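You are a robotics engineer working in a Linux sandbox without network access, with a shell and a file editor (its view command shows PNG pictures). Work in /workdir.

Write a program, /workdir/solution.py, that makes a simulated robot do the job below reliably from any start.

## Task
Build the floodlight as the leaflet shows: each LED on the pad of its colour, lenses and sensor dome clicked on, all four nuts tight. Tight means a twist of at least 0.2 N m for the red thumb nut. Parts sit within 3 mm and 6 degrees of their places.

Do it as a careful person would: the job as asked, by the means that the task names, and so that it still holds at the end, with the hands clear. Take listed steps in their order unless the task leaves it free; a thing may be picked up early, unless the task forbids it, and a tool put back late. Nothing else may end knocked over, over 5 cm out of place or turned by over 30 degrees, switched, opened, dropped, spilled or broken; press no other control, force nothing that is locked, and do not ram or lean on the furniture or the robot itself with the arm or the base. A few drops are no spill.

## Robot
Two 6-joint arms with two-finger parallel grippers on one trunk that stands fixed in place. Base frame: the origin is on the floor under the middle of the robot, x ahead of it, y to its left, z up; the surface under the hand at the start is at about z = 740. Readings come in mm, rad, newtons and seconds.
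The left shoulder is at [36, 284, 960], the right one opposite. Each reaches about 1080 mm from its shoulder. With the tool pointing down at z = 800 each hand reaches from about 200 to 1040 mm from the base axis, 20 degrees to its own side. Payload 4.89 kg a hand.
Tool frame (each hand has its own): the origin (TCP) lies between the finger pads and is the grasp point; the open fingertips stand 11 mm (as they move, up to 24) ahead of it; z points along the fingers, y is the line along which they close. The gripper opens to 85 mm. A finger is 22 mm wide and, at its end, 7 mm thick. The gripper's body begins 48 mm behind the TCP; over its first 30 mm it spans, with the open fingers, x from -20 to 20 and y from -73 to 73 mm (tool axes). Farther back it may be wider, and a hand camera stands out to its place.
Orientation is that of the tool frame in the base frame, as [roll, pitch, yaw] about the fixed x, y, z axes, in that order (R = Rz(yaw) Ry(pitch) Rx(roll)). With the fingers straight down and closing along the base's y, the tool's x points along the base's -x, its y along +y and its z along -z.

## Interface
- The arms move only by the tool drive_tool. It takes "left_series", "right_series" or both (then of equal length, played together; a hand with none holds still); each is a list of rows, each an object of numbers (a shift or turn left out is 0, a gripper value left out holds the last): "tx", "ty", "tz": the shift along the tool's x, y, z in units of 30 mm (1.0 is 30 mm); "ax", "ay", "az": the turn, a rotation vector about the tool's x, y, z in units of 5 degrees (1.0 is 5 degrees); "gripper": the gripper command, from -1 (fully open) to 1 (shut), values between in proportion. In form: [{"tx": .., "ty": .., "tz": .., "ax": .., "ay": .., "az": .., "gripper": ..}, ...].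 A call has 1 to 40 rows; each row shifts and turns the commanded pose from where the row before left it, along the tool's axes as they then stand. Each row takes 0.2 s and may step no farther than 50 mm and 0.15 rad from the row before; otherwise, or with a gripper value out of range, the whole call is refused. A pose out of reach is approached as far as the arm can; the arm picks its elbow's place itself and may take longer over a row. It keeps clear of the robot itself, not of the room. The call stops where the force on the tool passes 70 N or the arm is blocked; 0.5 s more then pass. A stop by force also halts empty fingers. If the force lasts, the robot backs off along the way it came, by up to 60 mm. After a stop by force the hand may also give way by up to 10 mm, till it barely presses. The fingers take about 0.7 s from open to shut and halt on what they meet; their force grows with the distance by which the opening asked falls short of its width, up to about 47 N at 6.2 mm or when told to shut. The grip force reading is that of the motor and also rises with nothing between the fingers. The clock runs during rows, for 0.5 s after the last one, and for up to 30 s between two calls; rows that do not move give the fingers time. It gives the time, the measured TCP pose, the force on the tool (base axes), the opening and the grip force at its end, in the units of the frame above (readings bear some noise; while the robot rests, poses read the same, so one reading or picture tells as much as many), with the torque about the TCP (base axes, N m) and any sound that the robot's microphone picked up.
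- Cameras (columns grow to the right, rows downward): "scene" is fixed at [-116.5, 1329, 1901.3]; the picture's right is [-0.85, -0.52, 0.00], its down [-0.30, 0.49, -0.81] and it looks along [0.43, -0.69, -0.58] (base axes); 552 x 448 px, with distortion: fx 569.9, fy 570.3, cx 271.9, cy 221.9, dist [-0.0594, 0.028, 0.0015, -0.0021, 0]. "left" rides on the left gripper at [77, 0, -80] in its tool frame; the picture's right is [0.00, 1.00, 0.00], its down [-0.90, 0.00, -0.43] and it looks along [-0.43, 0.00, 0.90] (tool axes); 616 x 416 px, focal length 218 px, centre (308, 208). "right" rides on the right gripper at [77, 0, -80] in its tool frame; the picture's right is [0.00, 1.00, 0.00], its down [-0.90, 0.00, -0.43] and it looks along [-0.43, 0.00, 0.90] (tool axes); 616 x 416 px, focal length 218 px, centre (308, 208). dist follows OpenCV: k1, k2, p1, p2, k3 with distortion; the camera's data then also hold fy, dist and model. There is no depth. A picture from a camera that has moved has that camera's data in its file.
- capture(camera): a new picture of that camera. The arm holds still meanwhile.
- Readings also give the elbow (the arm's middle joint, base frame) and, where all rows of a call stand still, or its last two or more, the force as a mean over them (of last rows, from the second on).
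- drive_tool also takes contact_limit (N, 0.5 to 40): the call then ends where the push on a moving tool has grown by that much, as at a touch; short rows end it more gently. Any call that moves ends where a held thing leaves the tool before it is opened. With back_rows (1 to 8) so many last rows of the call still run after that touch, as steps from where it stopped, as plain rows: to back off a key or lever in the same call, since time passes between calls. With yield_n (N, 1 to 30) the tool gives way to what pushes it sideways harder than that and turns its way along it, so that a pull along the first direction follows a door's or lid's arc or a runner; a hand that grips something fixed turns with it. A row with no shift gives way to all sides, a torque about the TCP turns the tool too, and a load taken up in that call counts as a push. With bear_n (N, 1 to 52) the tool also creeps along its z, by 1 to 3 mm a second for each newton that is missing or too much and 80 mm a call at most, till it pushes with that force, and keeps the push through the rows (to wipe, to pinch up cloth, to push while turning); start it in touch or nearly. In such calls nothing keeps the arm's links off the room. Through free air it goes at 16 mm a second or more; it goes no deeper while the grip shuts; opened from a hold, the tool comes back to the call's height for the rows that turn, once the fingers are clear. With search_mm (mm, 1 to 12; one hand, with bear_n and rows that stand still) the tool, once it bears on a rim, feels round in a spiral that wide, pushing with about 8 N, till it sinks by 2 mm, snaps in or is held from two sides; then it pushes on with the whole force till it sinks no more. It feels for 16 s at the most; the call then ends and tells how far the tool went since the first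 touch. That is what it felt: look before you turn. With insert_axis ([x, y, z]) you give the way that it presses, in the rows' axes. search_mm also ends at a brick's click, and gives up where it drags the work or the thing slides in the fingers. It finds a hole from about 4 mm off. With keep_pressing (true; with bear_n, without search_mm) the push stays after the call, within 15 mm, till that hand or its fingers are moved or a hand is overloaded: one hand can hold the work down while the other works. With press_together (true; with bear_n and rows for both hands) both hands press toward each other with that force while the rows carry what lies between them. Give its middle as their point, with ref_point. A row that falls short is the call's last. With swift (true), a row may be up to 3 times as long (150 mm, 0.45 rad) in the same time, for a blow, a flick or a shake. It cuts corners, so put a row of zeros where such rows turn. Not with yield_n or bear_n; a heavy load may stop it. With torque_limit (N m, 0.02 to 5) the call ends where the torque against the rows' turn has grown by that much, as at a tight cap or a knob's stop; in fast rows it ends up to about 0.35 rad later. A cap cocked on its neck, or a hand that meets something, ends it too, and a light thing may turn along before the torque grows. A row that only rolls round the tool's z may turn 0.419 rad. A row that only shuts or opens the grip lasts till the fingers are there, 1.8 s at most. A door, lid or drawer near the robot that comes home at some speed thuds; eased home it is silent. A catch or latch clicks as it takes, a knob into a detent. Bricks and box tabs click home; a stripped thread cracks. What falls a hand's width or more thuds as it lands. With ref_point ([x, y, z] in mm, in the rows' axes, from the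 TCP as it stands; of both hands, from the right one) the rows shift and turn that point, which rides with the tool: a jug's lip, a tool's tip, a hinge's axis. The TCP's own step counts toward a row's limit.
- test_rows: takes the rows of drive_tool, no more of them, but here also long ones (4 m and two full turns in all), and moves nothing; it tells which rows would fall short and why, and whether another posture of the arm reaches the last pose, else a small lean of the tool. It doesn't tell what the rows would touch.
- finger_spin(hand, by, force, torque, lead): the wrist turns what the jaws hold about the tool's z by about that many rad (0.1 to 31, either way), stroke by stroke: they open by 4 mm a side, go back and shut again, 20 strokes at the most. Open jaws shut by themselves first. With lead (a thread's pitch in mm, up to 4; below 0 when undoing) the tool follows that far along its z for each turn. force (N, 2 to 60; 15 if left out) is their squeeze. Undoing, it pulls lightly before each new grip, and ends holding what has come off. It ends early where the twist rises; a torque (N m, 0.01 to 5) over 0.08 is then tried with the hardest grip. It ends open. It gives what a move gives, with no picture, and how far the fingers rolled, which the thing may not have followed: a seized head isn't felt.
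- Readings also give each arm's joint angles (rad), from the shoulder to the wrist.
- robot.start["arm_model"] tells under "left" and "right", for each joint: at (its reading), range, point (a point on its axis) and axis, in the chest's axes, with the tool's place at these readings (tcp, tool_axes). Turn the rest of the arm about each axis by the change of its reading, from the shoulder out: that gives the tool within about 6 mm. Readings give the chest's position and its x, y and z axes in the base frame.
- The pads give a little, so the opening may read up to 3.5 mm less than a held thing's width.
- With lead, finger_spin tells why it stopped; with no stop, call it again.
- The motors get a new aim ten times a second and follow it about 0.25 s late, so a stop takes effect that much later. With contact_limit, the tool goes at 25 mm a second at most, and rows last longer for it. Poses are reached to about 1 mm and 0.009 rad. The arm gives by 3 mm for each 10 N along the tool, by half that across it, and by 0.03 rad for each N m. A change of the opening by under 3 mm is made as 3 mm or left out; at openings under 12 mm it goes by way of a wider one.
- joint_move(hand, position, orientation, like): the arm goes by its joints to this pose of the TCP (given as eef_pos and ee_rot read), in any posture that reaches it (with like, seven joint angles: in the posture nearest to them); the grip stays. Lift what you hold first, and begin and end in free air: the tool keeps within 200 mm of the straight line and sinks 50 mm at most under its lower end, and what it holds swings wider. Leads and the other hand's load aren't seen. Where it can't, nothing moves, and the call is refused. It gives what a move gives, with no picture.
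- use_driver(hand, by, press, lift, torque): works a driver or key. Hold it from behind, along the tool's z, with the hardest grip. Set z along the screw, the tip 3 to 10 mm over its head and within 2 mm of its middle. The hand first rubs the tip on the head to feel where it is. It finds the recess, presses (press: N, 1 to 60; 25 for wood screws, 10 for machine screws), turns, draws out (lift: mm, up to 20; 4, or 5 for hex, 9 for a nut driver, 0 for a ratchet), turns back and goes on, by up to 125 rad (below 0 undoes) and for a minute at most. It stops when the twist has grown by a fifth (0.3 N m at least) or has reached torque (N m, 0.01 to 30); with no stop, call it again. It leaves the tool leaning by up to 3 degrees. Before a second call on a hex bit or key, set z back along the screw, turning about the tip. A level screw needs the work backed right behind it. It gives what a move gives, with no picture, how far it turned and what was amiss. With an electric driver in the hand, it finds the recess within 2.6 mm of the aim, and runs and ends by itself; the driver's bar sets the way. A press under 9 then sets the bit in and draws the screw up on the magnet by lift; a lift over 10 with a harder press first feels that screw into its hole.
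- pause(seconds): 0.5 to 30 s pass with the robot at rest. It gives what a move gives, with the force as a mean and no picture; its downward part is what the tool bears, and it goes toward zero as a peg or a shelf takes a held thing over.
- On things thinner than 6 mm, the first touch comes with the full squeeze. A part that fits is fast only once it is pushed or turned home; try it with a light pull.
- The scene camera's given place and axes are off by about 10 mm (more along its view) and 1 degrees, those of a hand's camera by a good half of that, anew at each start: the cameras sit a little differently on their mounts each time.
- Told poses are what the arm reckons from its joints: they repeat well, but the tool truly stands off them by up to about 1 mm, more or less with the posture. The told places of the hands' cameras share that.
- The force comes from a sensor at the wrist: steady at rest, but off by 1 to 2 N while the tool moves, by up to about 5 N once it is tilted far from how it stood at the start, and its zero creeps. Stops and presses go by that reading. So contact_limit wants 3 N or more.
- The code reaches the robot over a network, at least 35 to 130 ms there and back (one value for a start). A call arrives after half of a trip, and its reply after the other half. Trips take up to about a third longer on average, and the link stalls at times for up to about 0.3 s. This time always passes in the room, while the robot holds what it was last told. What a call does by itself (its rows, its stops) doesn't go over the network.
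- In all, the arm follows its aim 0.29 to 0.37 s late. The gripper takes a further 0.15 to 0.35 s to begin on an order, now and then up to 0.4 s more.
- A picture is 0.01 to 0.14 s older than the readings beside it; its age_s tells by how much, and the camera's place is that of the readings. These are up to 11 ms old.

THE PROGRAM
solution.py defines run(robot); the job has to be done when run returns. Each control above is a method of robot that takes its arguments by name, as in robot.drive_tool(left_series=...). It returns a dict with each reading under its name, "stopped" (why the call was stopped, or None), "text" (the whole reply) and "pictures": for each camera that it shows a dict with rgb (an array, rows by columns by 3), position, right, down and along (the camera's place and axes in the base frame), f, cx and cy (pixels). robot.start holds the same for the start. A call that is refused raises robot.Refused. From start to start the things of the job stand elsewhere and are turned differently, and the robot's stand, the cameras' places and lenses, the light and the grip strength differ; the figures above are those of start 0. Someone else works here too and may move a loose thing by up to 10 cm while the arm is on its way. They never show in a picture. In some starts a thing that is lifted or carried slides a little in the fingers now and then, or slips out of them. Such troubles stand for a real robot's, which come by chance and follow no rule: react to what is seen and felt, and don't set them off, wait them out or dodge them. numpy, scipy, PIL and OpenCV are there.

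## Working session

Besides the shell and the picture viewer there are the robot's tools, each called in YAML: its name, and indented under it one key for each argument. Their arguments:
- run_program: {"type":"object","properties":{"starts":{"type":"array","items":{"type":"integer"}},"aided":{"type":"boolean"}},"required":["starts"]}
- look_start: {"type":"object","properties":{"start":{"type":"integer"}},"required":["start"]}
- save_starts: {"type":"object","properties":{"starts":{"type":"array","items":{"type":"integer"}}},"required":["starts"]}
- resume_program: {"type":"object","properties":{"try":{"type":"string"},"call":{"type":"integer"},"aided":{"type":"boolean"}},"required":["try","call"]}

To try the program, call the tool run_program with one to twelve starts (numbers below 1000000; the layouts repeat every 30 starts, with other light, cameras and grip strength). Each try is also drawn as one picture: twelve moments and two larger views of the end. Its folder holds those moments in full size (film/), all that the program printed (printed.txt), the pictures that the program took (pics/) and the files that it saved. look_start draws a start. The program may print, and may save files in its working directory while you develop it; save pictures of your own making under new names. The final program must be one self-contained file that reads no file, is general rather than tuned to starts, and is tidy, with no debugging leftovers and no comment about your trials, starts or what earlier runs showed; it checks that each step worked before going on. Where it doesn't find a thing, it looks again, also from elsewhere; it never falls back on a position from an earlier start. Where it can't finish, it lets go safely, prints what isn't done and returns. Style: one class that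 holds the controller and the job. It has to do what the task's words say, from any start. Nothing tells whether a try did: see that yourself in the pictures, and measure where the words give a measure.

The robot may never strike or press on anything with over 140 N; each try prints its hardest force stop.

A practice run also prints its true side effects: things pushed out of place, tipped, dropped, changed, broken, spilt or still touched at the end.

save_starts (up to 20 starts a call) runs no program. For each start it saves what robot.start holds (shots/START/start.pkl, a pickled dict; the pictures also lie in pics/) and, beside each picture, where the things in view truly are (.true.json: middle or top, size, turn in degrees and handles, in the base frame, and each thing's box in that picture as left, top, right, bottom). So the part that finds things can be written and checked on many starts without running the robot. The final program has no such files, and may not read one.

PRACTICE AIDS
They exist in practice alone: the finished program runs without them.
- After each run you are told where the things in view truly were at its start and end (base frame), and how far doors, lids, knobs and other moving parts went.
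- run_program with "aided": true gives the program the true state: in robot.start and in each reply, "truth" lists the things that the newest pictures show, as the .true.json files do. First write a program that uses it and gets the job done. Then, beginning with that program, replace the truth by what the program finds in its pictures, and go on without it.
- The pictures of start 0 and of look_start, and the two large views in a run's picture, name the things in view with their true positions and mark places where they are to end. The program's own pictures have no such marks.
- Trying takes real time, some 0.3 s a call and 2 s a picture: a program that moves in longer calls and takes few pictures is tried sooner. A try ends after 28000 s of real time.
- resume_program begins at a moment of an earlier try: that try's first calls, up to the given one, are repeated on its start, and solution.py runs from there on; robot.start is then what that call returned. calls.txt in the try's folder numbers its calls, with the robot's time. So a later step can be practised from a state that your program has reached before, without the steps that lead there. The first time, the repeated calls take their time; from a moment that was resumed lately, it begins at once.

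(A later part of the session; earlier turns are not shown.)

```bash
cd /workdir/dev && ls && wc -l p*.py devwrap.py
```

```text
C0.pkl
CAL.pkl
D0.pkl
LAY.pkl
bias.py
build.py
cal0.py
cases
data.py
devwrap.py
ev.sh
geo.py
lib0.py
lib1.py
logs.py
m.png
m2.png
mk.py
mkcases.py
mont.py
old
old2
p1.py
p1_head.py
p2.py
p3.py
p4.py
p5.py
p6.py
t_ag.py
t_cal.py
t_ch.py
t_dome.py
t_drift.py
t_ev.py
t_find.py
t_fit.py
t_fits.py
t_flip.py
t_hold.py
t_led.py
t_look.py
t_mos.py
t_ph.py
t_plan.py
t_plan2.py
t_plan3.py
t_prof.py
t_re.py
t_ref.py
t_room.py
t_se.py
t_sh.py
t_sh2.py
t_show.py
t_st.py
t_stud.py
t_sum.py
t_th.py
   393 p1.py
   187 p1_head.py
   120 p2.py
   223 p3.py
   292 p4.py
   359 p5.py
   360 p6.py
   123 devwrap.py
  2057 total
```

```bash
cd /workdir/dev && cat p5.py
```

```text
# ---------------------------------------------------------------- the controller and the job

TABLE_ABOUT = 740.0
SURVEY = [(480, 330, 0.0), (480, 110, 0.0), (600, -10, 0.0), (720, 110, 0.0), (800, 250, 0.15), (720, 330, 0.0)]
SURVEY_SHIFTS = [(0, 0), (45, 40), (-50, -40), (-45, 45), (40, -45)]
ROUND_THE_BASE = [(0, 0, 150, 0.0, 0.0), (0, 0, 150, 1.75, 0.0), (-20, 40, 240, 0.87, 0.0),
                  (-20, -40, 240, -0.87, 0.0), (0, 0, 150, -1.75, 0.0), (-70, 0, 150, 0.0, 0.6)]
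LOOK_HEIGHT = 160.0
SLIDE_PER_PIXEL = 0.75
NUT_TORQUE = 0.3
TRIES = 10


class Builder:
    """Drives the arms and builds the floodlight. A step that goes wrong raises RuntimeError.

    A part is either fitted, on the list of loose ones, the load, or gone: out of the hand, and not looked at since.
    """

    def __init__(self, robot):
        self.robot, self.reading = robot, robot.start
        self.aim = {hand: self.frame(hand) for hand in SIDE}
        self.mount = {hand: np.zeros(6) for hand in SIDE}
        self.scans = dict.fromkeys(SIDE, 0)
        self.room = Record(table=TABLE_ABOUT, ys=(-2000, 2000), leaflet=None)
        self.base = self.load = self.gone = self.busy = None
        self.slots, self.loose = [], []
        self.fast = False

    # ------------------------------------------------------------ readings

    def frame(self, hand):
        return Record(place=np.array(self.reading[hand + "_eef_pos"], float),
                      axes=Rotation.from_euler("xyz", self.reading[hand + "_ee_rot"]).as_matrix())

    def pose(self, hand):
        frame = self.frame(hand)
        yaw = np.arctan2(-frame.axes[0, 1], frame.axes[1, 1])
        return unwound(hand, [*frame.place, yaw, np.arcsin(frame.axes[:, 2] @ about_z(yaw)[:, 0])])

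    def opening(self, hand):
        return self.reading[hand + "_grip_width"]

    def push(self, hand):
        return self.reading[hand + "_force"][2]

    def stopped_by(self, words):
        return words in str(self.reading["stopped"])

    def note(self, reply):
        self.reading = reply
        self.fast |= "snap" in str(reply.get("heard"))

    def look(self, hand):
        frame = self.frame(hand)
        picture = self.robot.capture(camera=hand)["pictures"][hand]
        return register(make_view(picture, hand, frame.place, frame.axes, self.opening(hand)), self.mount[hand])

    # ------------------------------------------------------------ motion

    def drive(self, hand, rows, **options):
        self.note(self.robot.drive_tool(**{hand + "_series": rows}, **options))

    def track(self, hand, aim, stopped):
        """Reckons the commanded pose, from which the next rows start, out of the aim and the reading."""
        frame = self.frame(hand)
        shift, swing = frame.place - aim.place, Rotation.from_matrix(aim.axes.T @ frame.axes).as_rotvec()
        self.aim[hand] = Record(place=frame.place if stopped or np.abs(shift).max() > 3 else aim.place + 0.6 * shift,
                                axes=frame.axes if np.abs(swing).max() > 0.02 else aim.axes @ turn(0.15 * swing))

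    def follow(self, hand, poses, **options):
        """Drives the tool through poses, a row for each. Tells whether it got to the end."""
        aim, rows = self.aim[hand], []
        for pose in poses:
            goal = Record(place=pose[:3], axes=tool_axes(*pose[3:]))
            shift = (goal.place - aim.place) @ aim.axes / 30
            swing = Rotation.from_matrix(aim.axes.T @ goal.axes).as_rotvec(degrees=True) / 5
            rows.append(dict(zip(("tx", "ty", "tz", "ax", "ay", "az"), map(float, [*shift, *swing]))))
            aim = goal
        for first in range(0, len(rows), 40):
            self.drive(hand, rows[first:first + 40], **options)
            if self.reading["stopped"]:
                break
        self.track(hand, aim, self.reading["stopped"])
        self.check_load(hand)
        return not self.reading["stopped"] and np.linalg.norm(self.frame(hand).place - aim.place) < 12

    def check_load(self, hand):
        if self.load and (self.stopped_by("left the tool") or self.opening(hand) < self.load.least):
            self.let_go(hand)
            raise RuntimeError(f"the {self.gone.kind} part has slipped out of the fingers")

    def grip(self, hand, opening):
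        self.drive(hand, [{"gripper": float(np.clip(1 - 2 * opening / 85, -1, 1))}])

    def hurdles(self):
        """What a travelling hand stays over. An empty one allows for loose parts wherever they may lie."""
        if self.load:
            return block(self.room.table + 5) + self.things()
        tallest = max([KINDS[slot.kind].height for slot in self.open_slots()], default=0.0)
        things = block(self.room.table + (STUD_TOP + 14 + KINDS[self.gone.kind].height if self.gone else tallest))
        if self.base:
            things += prisms(self.base, [square(PLATE_HALF + 3, 0, STUD_TOP + 14)])
        return things + (self.things() if self.room.leaflet else [])

    def travel(self, hand, goal, opening=None):
        """Takes a hand through free air to a pose or over it, once the other hand is out of the way."""
        if self.busy not in (None, hand):
            self.park(self.busy)
        self.busy = hand
        if opening is not None and abs(opening - self.opening(hand)) > 1.5:
            self.rise(hand)
            self.grip(hand, opening)
        for _ in range(2):
            if self.follow(hand, route(hand, self.pose(hand), unwound(hand, goal), self.opening(hand), self.load,
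                                       self.hurdles(), self.room)):
                return
            if not self.stopped_by("left the tool"):
                break
        raise RuntimeError(f"the {hand} arm did not get to its goal: {self.reading['stopped']}")

    def rise(self, hand):
        """Lifts a hand straight up until it is over all that stands near."""
        pose, hurdles = self.pose(hand), self.hurdles()
        height = max(headroom(discs(hand, pose, opening, self.load), hurdles, 14, 6) for opening in (0, 85))
        if height:
            self.travel(hand, raised(pose, height + 4))

    def park(self, hand):
        self.travel(hand, [430, 360 * SIDE[hand], self.room.table + 310, 0, 0])
        self.busy = None

    def lower(self, hand, pose, step=5.0):
        """Goes to a pose slowly, stopping at a touch. Tells whether it got there."""
        return self.follow(hand, spaced([self.pose(hand), pose], step)[1:], contact_limit=4)

    def settle(self, hand, pose):
        """Gets to a pose exactly; the hop upward takes the servos out of their dead band."""
        for _ in range(4):
            miss = self.pose(hand) - pose
            if np.linalg.norm(miss[:2]) < 0.4 and abs(miss[2]) < 1.5 and np.abs(miss[3:]).max() < 0.006:
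                return
            self.follow(hand, [raised(pose, 3), pose])

    def feel(self, hand, pose, height):
        """Comes down on a pose from a height. Gives how far over it the tool met something, and the idle force."""
        if not self.lower(hand, raised(pose, height)):
            return self.pose(hand)[2] - pose[2], self.push(hand) - 8
        self.settle(hand, raised(pose, height))
        idle = self.push(hand)
        self.lower(hand, raised(pose, -4), 1.5)
        return self.pose(hand)[2] - pose[2], idle

    def ease(self, hand, idle):
        """Takes the push off the tool without leaving what it rests on."""
        for _ in range(3):
            push = self.push(hand) - idle
            if push > 4:
                self.drive(hand, [{"tz": float(-0.3 * (push - 2) / 30)}])
        self.track(hand, self.aim[hand], True)

    def press(self, hand, idle, forces, **options):
        """Pushes down harder and harder till something clicks or the tool sinks on without a click."""
        start = self.pose(hand)[2]
        for force in forces:
            if not self.fast and self.pose(hand)[2] > start - 3:
                self.drive(hand, [{}] * 4, bear_n=force, **options)
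        if options:
            self.aim[hand] = self.frame(hand)
        self.ease(hand, idle)
        self.check_load(hand)

    # ------------------------------------------------------------ what stands where

    def open_slots(self):
        return [slot for slot in self.slots if not slot.done]

    def next_slot(self):
        """Within a step of the leaflet, the slots that are hardest to reach come first."""
        return min(self.open_slots(), key=lambda slot: (slot.step, -slot.middle[0]))

    def exposed_slots(self):
        """The slots whose parts sit loosely, with nothing on top."""
        return [slot for slot in self.slots if slot.done and slot.kind in UNFASTENED and any(
            other.step == slot.step + 1 and (other.middle == slot.middle).all() for other in self.open_slots())]

    def seat(self, slot):
        """A slot's part as it is to sit."""
        place = placed(np.r_[slot.middle, SEATS[slot.kind].seat], self.base)
        return Record(kind=slot.kind, place=place, yaw=self.base.yaw)

    def fitted(self):
        return [self.seat(slot) for slot in self.slots if slot.done]

    def things(self, *but):
        """Prisms round all that stands on the table, save some parts."""
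        parts = [part for part in self.loose + self.fitted() if not any(part is other for other in but)]
        return (prisms(self.base, base_bodies()) + leaflet_prisms(self.room)
                + [row for part in parts for row in prisms(part, bodies(part))])

    def obstacles(self, *but):
        """All that a hand may meet when it comes down, save some parts."""
        return self.things(*but) + block(3000, ys=(-2000, self.room.ys[0]))

    def entry(self, hand, seat, load):
        """The best pose from which a hand can set its load on a seat, or None."""
        poses = tool_poses(hand, load, seat.place, seat.yaw + QUARTER * np.arange(4))
        merit = merits(hand, poses, SEATS[seat.kind].entry + 4, KINDS[seat.kind].width + 10,
                       leaflet_prisms(self.room), self.room.table)
        return poses[merit.argmax()] if np.isfinite(merit.max()) else None

    def takers(self, seat):
        """The hands that reach a seat."""
        kind = KINDS[seat.kind]
        load = Record(kind=seat.kind, offset=-UP * (kind.tips + tip_length(kind.width)), yaw=0.0, lean=0.0)
        return [hand for hand in SIDE if self.entry(hand, seat, load) is not None]

    # ------------------------------------------------------------ getting to know the table

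    def scan(self, hand):
        """Views of a hand's half of the table, from other places each time."""
        dx, dy = SURVEY_SHIFTS[self.scans[hand] % len(SURVEY_SHIFTS)]
        self.scans[hand] += 1
        views = []
        for x, y, lean in SURVEY:
            self.travel(hand, [x + dx, (y + dy) * SIDE[hand], self.room.table + 270, 0, lean], 85)
            views.append(self.look(hand))
        return views

    def calibrate_hand(self, hand):
        """Scans with a hand and finds the error of its camera's mount on the base. Gives the views."""
        views, about = self.scan(hand), np.array([750, 0, self.room.table])
        guesses = [find_pads(register(view, np.zeros(6), 12), about, 300) for view in views]
        guess = max(filter(None, guesses), key=lambda found: found.score, default=None)
        if guess is None:
            raise RuntimeError("the base is not in sight")
        middle = np.array([min(guess.place[0] + 10, 770), guess.place[1], self.room.table, 0, 0])
        for offset in ROUND_THE_BASE:
            self.travel(hand, middle + offset)
            views.append(self.look(hand))
        base = calibrate(views, guess, self.room.table)
        if base is None:
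            raise RuntimeError("the views of the base do not agree")
        if self.base is None:
            self.base = base
            self.measure_table(hand)
            base = calibrate(views, base, self.room.table) or base
        self.base, self.mount[hand] = base, base.mount
        return [register(view, base.mount) for view in views]

    def measure_table(self, hand):
        """Takes the table's height from a touch on the base's plate, between its two near pads."""
        spot = placed(np.array([-PAD_PITCH - 30, 0, PLATE_TOP + tip_length(0)]), self.base)
        pose = unwound(hand, [*spot, self.base.yaw - SIDE[hand] * QUARTER, 0])
        self.travel(hand, pose, 0)
        height, _ = self.feel(hand, pose, 8)
        self.rise(hand)
        if abs(height) < 3:
            self.room.table += height

    def make_out_room(self, views):
        room = find_room(views, self.room.table)
        if room is None:
            views += self.scan("right") + self.scan("left")
            raise RuntimeError("the table and the leaflet cannot be made out")
        self.room = room

    def get_bearings(self):
        for hand in SIDE:
            self.attempt(self.park, hand)
        views = [view for hand in SIDE for view in self.attempt(self.calibrate_hand, hand)]
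        self.slots = leaflet_slots(self.base.pads)
        self.attempt(self.make_out_room, views)
        self.loose = find_parts(views, self.room, self.base, KINDS)

    # ------------------------------------------------------------ looking again

    def look_round(self, spot):
        """Close views of a spot from all sides."""
        hand = max(SIDE, key=lambda hand: SIDE[hand] * spot[1] + 60 * (hand == self.busy))
        views = []
        for yaw in posture(hand, np.r_[spot, 0, 0]).heading + np.linspace(-2.4, 2.4, 5):
            x, y, _ = spot - about_z(yaw) @ [60, 0, 0]
            self.travel(hand, [max(x, 330), y, self.room.table + 140, yaw, 0], 85)
            views.append(self.look(hand))
        return views

    def look_for(self, name, spot):
        """The best match near a spot for a part that is not on the list."""
        for _ in range(2):
            part = find_again(self.unexplained(self.look_round(spot), name), name, spot, self.room, self.base)
            if part.score < LEAST_SCORE or np.linalg.norm((part.place - spot)[:2]) < 60:
                break
            spot = part.place
        return part

    def unexplained(self, views, name):
        return unexplained(views, name, self.loose + self.fitted(), self.room, self.base)

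    def leads(self, name):
        """Where a missing part may be: where it was last, then wherever a scan shows its looks."""
        if self.gone and self.gone.kind == name:
            yield self.gone.place
        views = [view for hand in sorted(SIDE, key=lambda hand: hand != self.busy) for view in self.scan(hand)]
        middle, span = np.mean([self.room.xs, self.room.ys], axis=1), np.ptp(self.room.ys) / 2
        yield from blobs(self.unexplained(views, name), name, middle, span, self.room.table, 6, 110)

    def track_down(self, name):
        """A missing part: the first sure match, or else the best of all."""
        matches = []
        for spot in self.leads(name):
            matches.append(self.look_for(name, spot))
            if matches[-1].score > SURE_SCORE:
                break
        if not any(match.score > LEAST_SCORE for match in matches):
            raise RuntimeError(f"a {name} part is not in sight")
        return max(matches, key=lambda match: match.score)

    def account(self):
        """Finds the parts that are missing from the list, and sets those that lie askew upright on the table."""
        for _ in range(TRIES):
            counts = Counter(slot.kind for slot in self.open_slots()) - Counter(part.kind for part in self.loose)
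            strays = [part for part in self.loose if is_stray(part)]
            if counts:
                self.loose.append(self.track_down(self.gone.kind if self.gone else next(iter(counts))))
                self.gone = None
            elif strays:
                self.shift_aside(strays, SIDE)
            else:
                return
        raise RuntimeError("a part does not stay upright")

    def look_over(self, hand, slot):
        self.travel(hand, [*self.seat(slot).place[:2], self.room.table + LOOK_HEIGHT, self.base.yaw, 0], 0)
        return self.look(hand)

    def find_base(self, views, slot, span, least):
        """Finds the base anew by what lies on top while a slot is being filled. Tells whether it did."""
        shown = [s for s in self.slots if s.step == slot.step or s.kind in ("front", "nut") and s.done]
        layer = [edge for s in shown for edge in moved(fitted_edges(s.kind) if s.done else s.under, s.middle)]
        base = fit(views, layer, self.base, span, span / 200)
        if base.score > least:
            self.base.place[:2], self.base.yaw = base.place[:2], base.yaw
        return base.score > least

    def sight(self, hand, slot):
        """A slot's seat as a hand's camera shows it."""
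        view = self.look_over(hand, slot)
        if not self.find_base([view], slot, 14, SOUND_MATCH):
            if not self.find_base(self.look_round(self.base.place)[::2], slot, 110, 0.6):
                raise RuntimeError("the base is not where it was")
            view = self.look_over(hand, slot)
        seat = self.seat(slot)
        under = fit([view], slot.under, Record(place=np.r_[seat.place[:2], self.room.table], yaw=seat.yaw), 1.5)
        if under.score > SOUND_MATCH and np.linalg.norm((under.place - seat.place)[:2]) < 2.5:
            seat.place[:2] = under.place[:2]
        return seat
```

```bash
cd /workdir/dev && cat p6.py
```

```text
    # ------------------------------------------------------------ taking and moving parts

    def grasps_of(self, parts, leans, *but):
        """The ways of either hand to take one of these parts, the best first; some others may be thought away."""
        found = [grasp for part in parts for hand in SIDE
                 for grasp in grasps(hand, part, leans, self.obstacles(part, *but), self.room.table)]
        return sorted(found, key=lambda g: np.linalg.norm(g.part.place - self.base.place) / 150 - g.merit)

    def forget(self, part):
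        self.loose, self.gone = [other for other in self.loose if other is not part], part

    def take_aim(self, grasp):
        """Looks at an upright part closely. Gives the grasp's pose for it as it stands, or None if it has moved."""
        part, kind = grasp.part, KINDS[grasp.part.kind]
        seen = fit([self.look(grasp.hand)], kind.edges, part, 14, 0.15 if kind.square else 0.0)
        if seen.score < SOUND_MATCH:
            if part.confirmed:
                return grasp.pose
            self.forget(part)
            raise RuntimeError(f"the {part.kind} part is not where it was")
        shifted, turned = np.linalg.norm(seen.place - part.place), seen.yaw - part.yaw
        along = turned * flat_sided(part.kind)
        pose = np.r_[seen.place + about_z(along) @ (grasp.pose[:3] - part.place), grasp.pose[3:] + [along, 0]]
        part.place, part.yaw = seen.place, seen.yaw
        return pose if shifted + abs(turned) * kind.half < 5 else None

    def pick(self, grasp):
        """Takes a part. Gives False if it stands too far off for this grasp."""
        hand, part, kind = grasp.hand, grasp.part, KINDS[grasp.part.kind]
        self.travel(hand, raised(grasp.pose, grasp.lift), grasp.opening)
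        free = self.lower(hand, raised(grasp.pose, grasp.lift))
        pose = grasp.pose if is_stray(part) or not free else self.take_aim(grasp)
        if pose is None:
            return False
        self.forget(part)
        if free:
            self.settle(hand, raised(pose, grasp.lift))
        if not (free and self.lower(hand, pose) or self.pose(hand)[2] < pose[2] + 2):
            raise RuntimeError(f"the fingers met something on the way to the {part.kind} part")
        asked = max(kind.width - (3 if part.kind == "reflector" else 10), 0)
        least = max(kind.width - 4.5, asked + 1.2)
        self.grip(hand, asked)
        if not least < self.opening(hand) < kind.width + 2:
            self.grip(hand, grasp.opening)
            raise RuntimeError(f"the fingers did not close on the {part.kind} part")
        self.load = changed(hold(grasp, self.pose(hand)), part=part, least=least, view=self.look(hand))
        self.gone, self.fast = None, False
        if is_stray(part):
            self.turn_up(hand, grasp.swing)
        return True

    def turn_up(self, hand, swing):
        """Lifts a stray part gently, since it may be caught on something, and swings it toward upright."""
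        pose = self.pose(hand)
        if not self.follow(hand, spaced([pose, raised(pose, 20)], 5)[1:], contact_limit=10):
            self.let_go(hand)
            raise RuntimeError(f"the {self.gone.kind} part is caught on something")
        if swing:
            self.travel(hand, raised(pose, 35))
            self.travel(hand, self.pose(hand) + [0, 0, 0, 0, swing])

    def held(self, hand):
        """The load as it now stands."""
        pose, load = self.pose(hand), self.load
        return Record(kind=load.kind, place=pose[:3] + about_z(pose[3]) @ load.offset, yaw=pose[3] + load.yaw)

    def let_go(self, hand):
        self.gone, self.load = self.held(hand), None
        self.grip(hand, KINDS[self.gone.kind].width + 8)

    def free_pose(self, hand, takers, keep_out):
        """A pose that sets the load on a free spot of the table where one of these hands can take it."""
        kind, radius, table = KINDS[self.load.kind], extent(self.load.kind), self.room.table
        obstacles = self.obstacles() + keep_out
        spots = box(np.arange(max(380, self.room.xs[0] + radius + 30), 900, 15), np.arange(-405, 420, 15), [table])
        room = clearance(np.c_[spots, np.full(len(spots), radius)][:, None], obstacles)
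        upright = np.c_[spots + UP * 100, np.zeros((len(spots), 2))]
        handy = np.any([(posture(taker, upright).excess < -25) & (SIDE[taker] * spots[:, 1] > radius - CROSSING)
                        for taker in takers], axis=0)
        wanted = 80 if is_stray(self.load.part) else 35
        cost = np.linalg.norm(spots - self.pose(hand)[:3], axis=1) - 12 * np.minimum(room, wanted)
        for index in np.argsort(cost):
            if handy[index] and room[index] > 5:
                poses = tool_poses(hand, self.load, spots[index], np.radians(np.arange(0, 360, 15)))
                merit = merits(hand, poses, 40, kind.width + 10, obstacles, table)
                if np.isfinite(merit.max()):
                    return poses[merit.argmax()]
        raise RuntimeError(f"there is no room to put the {self.load.kind} part down")

    def put_down(self, hand, takers, keep_out=()):
        """Sets the load on the table. It goes back on the list if it is known to stand upright there."""
        pose, upright = self.free_pose(hand, takers, list(keep_out)), not is_stray(self.load.part)
        self.travel(hand, pose)
        height, idle = self.feel(hand, pose, 8)
        self.ease(hand, idle)
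        self.let_go(hand)
        if upright and abs(height) < 2.5:
            self.gone.place[2] = self.room.table
            self.loose, self.gone = self.loose + [changed(self.gone, confirmed=False)], None
        self.rise(hand)

    def push_aside(self, part):
        """Pushes a part to where it has more room. Tells whether there was a way to."""
        push = max((shove(hand, part, self.obstacles(part), self.room.table) for hand in SIDE), key=lambda p: p.merit)
        if np.isinf(push.merit):
            return False
        self.travel(push.hand, push.line[0], 0)
        self.forget(part)
        if self.lower(push.hand, push.line[0]):
            self.lower(push.hand, push.line[-1])
        self.rise(push.hand)
        return True

    def make_room(self, part, keep_out):
        """Frees a part that no hand can take: moves a neighbour, pushes the part, or gives up a fitted neighbour."""
        def apart(other):
            return np.linalg.norm((other.place - part.place)[:2]) - extent(other.kind)

        (x, y, _), reach = part.place, KINDS[part.kind].half + 100
        near = sorted((other for other in self.loose if other is not part and apart(other) < reach), key=apart)
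        if self.grasps_of([part], LEANS, *near):
            for other in sorted(near, key=lambda other: not self.grasps_of([part], LEANS, other)):
                if self.grasps_of([other], LEANS):
                    yard = block(self.room.table + 1, (x - reach, x + reach), (y - reach, y + reach))
                    return self.shift_aside([other], SIDE, [*keep_out, *yard])
        if self.push_aside(part):
            return
        slot = min(self.exposed_slots(), key=lambda slot: apart(self.seat(slot)), default=None)
        if slot is None or apart(self.seat(slot)) > 60:
            self.forget(part)
            raise RuntimeError(f"no hand can take the {part.kind} part")
        slot.done, self.gone = False, self.seat(slot)

    def shift_aside(self, parts, takers, keep_out=()):
        """Moves one of these parts to a free spot, or works toward that."""
        ways = self.grasps_of(parts, LEANS)
        if not ways:
            self.make_room(parts[0], keep_out)
        elif self.pick(ways[0]):
            self.put_down(ways[0].hand, takers, keep_out)

    def clear_surroundings(self):
        """Moves away the nuts and the dome where the floodlight, once it has grown, would keep the hands from them."""
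        self.account()
        tower = self.obstacles(*self.loose) + prisms(self.base, [square(PLATE_HALF + 3, 0, STUD_TOP)])
        for part in [part for part in self.loose if part.kind in ("nut", "dome")]:
            if not any(grasps(hand, part, [0.0], tower, self.room.table) for hand in SIDE):
                if self.grasps_of([part], LEANS):
                    self.shift_aside([part], SIDE)
                    self.account()

    def pull_base(self):
        """Draws the base toward the robot by its lip until a hand reaches each stud with some reach to spare."""
        def shortfall():
            seats = [self.seat(slot) for slot in self.slots if slot.kind == "nut"]
            return next((way for way in range(-10, 150, 2) if all(
                self.takers(changed(seat, place=seat.place - [way, 0, 0])) for seat in seats)), 150) + 10

        for _ in range(2 * TRIES):
            self.account()
            way, (x, y, _) = shortfall(), self.base.place
            if way <= 6:
                return
            track = block(self.room.table + 1, (x - PLATE_HALF - way - 8, x), (y - PLATE_HALF - 5, y + PLATE_HALF + 5))
            in_way = [part for part in self.loose if clearance(outline_discs(part), track) < 0]
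            if in_way:
                self.shift_aside(in_way[:1], SIDE, track)
                continue
            hand = "left" if y > 0 else "right"
            hook = placed(np.array([10 - LIP_INSIDE, 0, PLATE_TOP + 1.5 + tip_length(0)]), self.base)
            pose = unwound(hand, [*hook, self.base.yaw - SIDE[hand] * QUARTER, 0])
            self.travel(hand, pose, 0)
            if self.lower(hand, raised(pose, 10)):
                self.settle(hand, raised(pose, 10))
                self.lower(hand, pose)
                self.follow(hand, spaced([pose, pose - [way + 4, 0, 0, 0, 0]], 4)[1:], contact_limit=25)
                self.base.place[0] += self.pose(hand)[0] - pose[0] + 4
                self.follow(hand, [self.pose(hand) + [3, 0, 0, 0, 0]])
            self.sight(hand, self.slots[0])
        raise RuntimeError("the base stays out of reach")

    # ------------------------------------------------------------ fitting parts

    def bring(self, slot):
        """Takes a part upright with a hand that reaches a slot's seat with it, and sets it there."""
        for _ in range(TRIES):
            self.account()
            self.inspect()
            if self.next_slot().step < slot.step:
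                raise RuntimeError(f"a {self.next_slot().kind} part has to be fitted anew")
            seat, parts = self.seat(slot), [part for part in self.loose if part.kind == slot.kind]
            takers = self.takers(seat)
            grasp = next((g for g in self.grasps_of(parts, [0.0]) if (g.hand in takers or slot.kind == "shell")
                          and self.entry(g.hand, seat, hold(g, g.pose)) is not None), None)
            if grasp is None:
                self.shift_aside(parts, takers)
                continue
            seat = self.sight(grasp.hand, slot)
            if self.pick(grasp):
                return self.set_in(grasp.hand, seat)
        raise RuntimeError(f"no {slot.kind} part could be taken")

    def set_in(self, hand, seat):
        """Lets the load down on its seat, feels for the way in if it rests too high, and lets go."""
        name, fits = seat.kind, SEATS[seat.kind]
        pose = self.entry(hand, seat, self.load)
        if pose is None:
            raise RuntimeError(f"the {hand} hand does not reach the seat of the {name} part")
        self.travel(hand, raised(pose, fits.entry))
        view = self.look(hand)
        inside = fits.loose + min(SLIDE_PER_PIXEL * drift(self.load.view, view, self.load.part), 3)
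        if name == "shell":
            held, along = self.held(hand), about_z(pose[3])[:, 0]
            seen = fit([view], KINDS[name].edges, held, 7)
            if seen.score > SOUND_MATCH:
                pose[:3] -= along * ((seen.place - held.place) @ along)
        height, idle = self.feel(hand, pose, fits.entry)
        for options in ({}, {"search_mm": 3}):
            if inside < height < fits.entry:
                self.press(hand, idle, [10], **options)
                height = self.pose(hand)[2] - pose[2]
        if not (-3 < height < inside + 1.5 or self.fast):
            raise RuntimeError(f"the {name} part does not go into its seat")
        if name in CLICKING:
            self.press(hand, idle, (15, 25, 35))
        self.ease(hand, idle)
        if name == "nut":
            self.gone, self.load = self.held(hand), None
            self.screw_down(hand, pose)
        else:
            self.let_go(hand)

    def screw_down(self, hand, seated):
        """Spins a nut down its stud until the twist has risen to the torque."""
        for _ in range(TRIES):
            self.note(self.robot.finger_spin(hand=hand, by=31, lead=THREAD_PITCH, torque=NUT_TORQUE))
            self.aim[hand], self.fast = self.frame(hand), self.stopped_by("torque")
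            if self.reading["stopped"] or self.pose(hand)[2] < seated[2] - 2:
                return

    def probe(self, part):
        """Feels with the fingertips by how much a part's top is too high. Gives that and the idle force."""
        kind, felt = KINDS[part.kind], []
        for aside in (82.5 * SIDE[self.busy], -82.5 * SIDE[self.busy]) if part.kind == "shell" else (0.0,):
            spot = changed(part, place=placed(np.array([0, aside, 0]), part))
            hand = min(self.takers(spot) or SIDE, key=lambda hand: hand != self.busy)
            pose = np.r_[spot.place + UP * (kind.height + tip_length(kind.probe)), self.base.yaw, 0]
            self.travel(hand, pose, kind.probe)
            felt.append(self.feel(hand, pose, 4))
        return max(felt, key=lambda touch: abs(touch[0]))

    def fasten(self, hand, part, height, idle):
        """With the fingertips on a part that is in its seat: presses it home, or takes a nut anew and tightens it."""
        if part.kind in CLICKING:
            return self.press(hand, idle, (20, 30, 40, 47, 52))
        kind = KINDS[part.kind]
        seated = np.r_[part.place + UP * (kind.tips + tip_length(kind.width)), self.base.yaw, 0]
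        self.travel(hand, seated, kind.width + 10)
        if self.lower(hand, raised(seated, max(height, 0))):
            self.screw_down(hand, seated)

    def check(self, slot):
        """Looks at a part that has been set in, feels its height and makes it fast. Tells whether it is home."""
        name, view = slot.kind, self.look_over(self.busy, slot)
        self.find_base([view], slot, 14, SOUND_MATCH)
        part = seat = self.seat(slot)
        seen = fit([view], seated_edges(name), seat, 10, 0.1 if KINDS[name].square else 0.0)
        if seen.score > SOUND_MATCH:
            part = changed(seen, kind=name)
        elif not self.fast:
            return False
        height, idle = self.probe(part)
        seen = fit([view], seated_edges(name), changed(part, place=part.place + UP * height), 6)
        centred = np.linalg.norm((seen.place - seat.place)[:2]) < (3 if name == "nut" else 1.5)
        inside = -2.5 < height < (SEATS[name].loose + 0.8 if centred else HOME)
        if inside and (name == "nut" and height > HOME + 1 or name in (*CLICKING, "nut") and not self.fast):
            self.fasten(self.busy, part if name in CLICKING else seat, height, idle)
            height, _ = self.probe(part)
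        self.rise(self.busy)
        home = -2.5 < height < HOME + self.fast and (self.fast or name != "nut")
        if inside and name == "nut" and not home:
            raise RuntimeError("the nut is on its stud, but not tight")
        return home

    def inspect(self):
        """After a mishap: checks the fitted parts that it may have upset."""
        for slot in self.exposed_slots():
            if slot.doubted:
                self.fast = False
                slot.done, slot.doubted = self.check(slot), False
                if not slot.done:
                    self.gone = self.seat(slot)
                    self.account()

    def fill_next(self):
        """Fits the next part; one that has left the hand close to its seat may be there already."""
        slot, gone = self.next_slot(), self.gone
        if not (gone and gone.kind == slot.kind and np.linalg.norm((gone.place - self.seat(slot).place)[:2]) < 40):
            self.clear_surroundings()
            self.bring(slot)
        if not self.check(slot):
            self.account()
            raise RuntimeError(f"the {slot.kind} part did not sit right")
        slot.done, slot.doubted, self.gone = True, False, None

    # ------------------------------------------------------------ the job

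    def make_safe(self):
        """Puts down what is held and lifts the hand clear."""
        if self.load:
            self.put_down(self.busy, [self.busy])
        if self.busy:
            self.rise(self.busy)

    def attempt(self, action, *arguments):
        """Does a step, and does it again if it goes wrong."""
        for _ in range(TRIES):
            try:
                self.make_safe()
                return action(*arguments)
            except (RuntimeError, self.robot.Refused) as trouble:
                print(f"Trying again: {trouble}.")
                for slot in self.slots:
                    slot.doubted = True
        raise RuntimeError("the step failed each time")

    def build(self):
        self.get_bearings()
        self.attempt(self.pull_base)
        for _ in range(len(self.slots) + TRIES):
            self.attempt(self.fill_next)
            if not self.open_slots():
                return
        raise RuntimeError("the parts do not stay in their seats")

    def withdraw(self):
        """Lets down whatever is still held right where it is, and takes the hand out of the way."""
        if self.load:
            self.lower(self.busy, raised(self.pose(self.busy), -150))
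            self.let_go(self.busy)
        if self.busy:
            self.park(self.busy)

    def run(self):
        try:
            self.build()
            print("The floodlight is built.")
        except RuntimeError as trouble:
            missing = ", ".join(slot.kind for slot in self.open_slots()) or "all parts"
            print(f"Stopped: {trouble}. Not fitted: {missing}.")
        for action in (self.make_safe, self.withdraw):
            try:
                action()
            except (RuntimeError, self.robot.Refused) as trouble:
                print(f"Trouble while taking the hands clear: {trouble}.")


def run(robot):
    Builder(robot).run()
```

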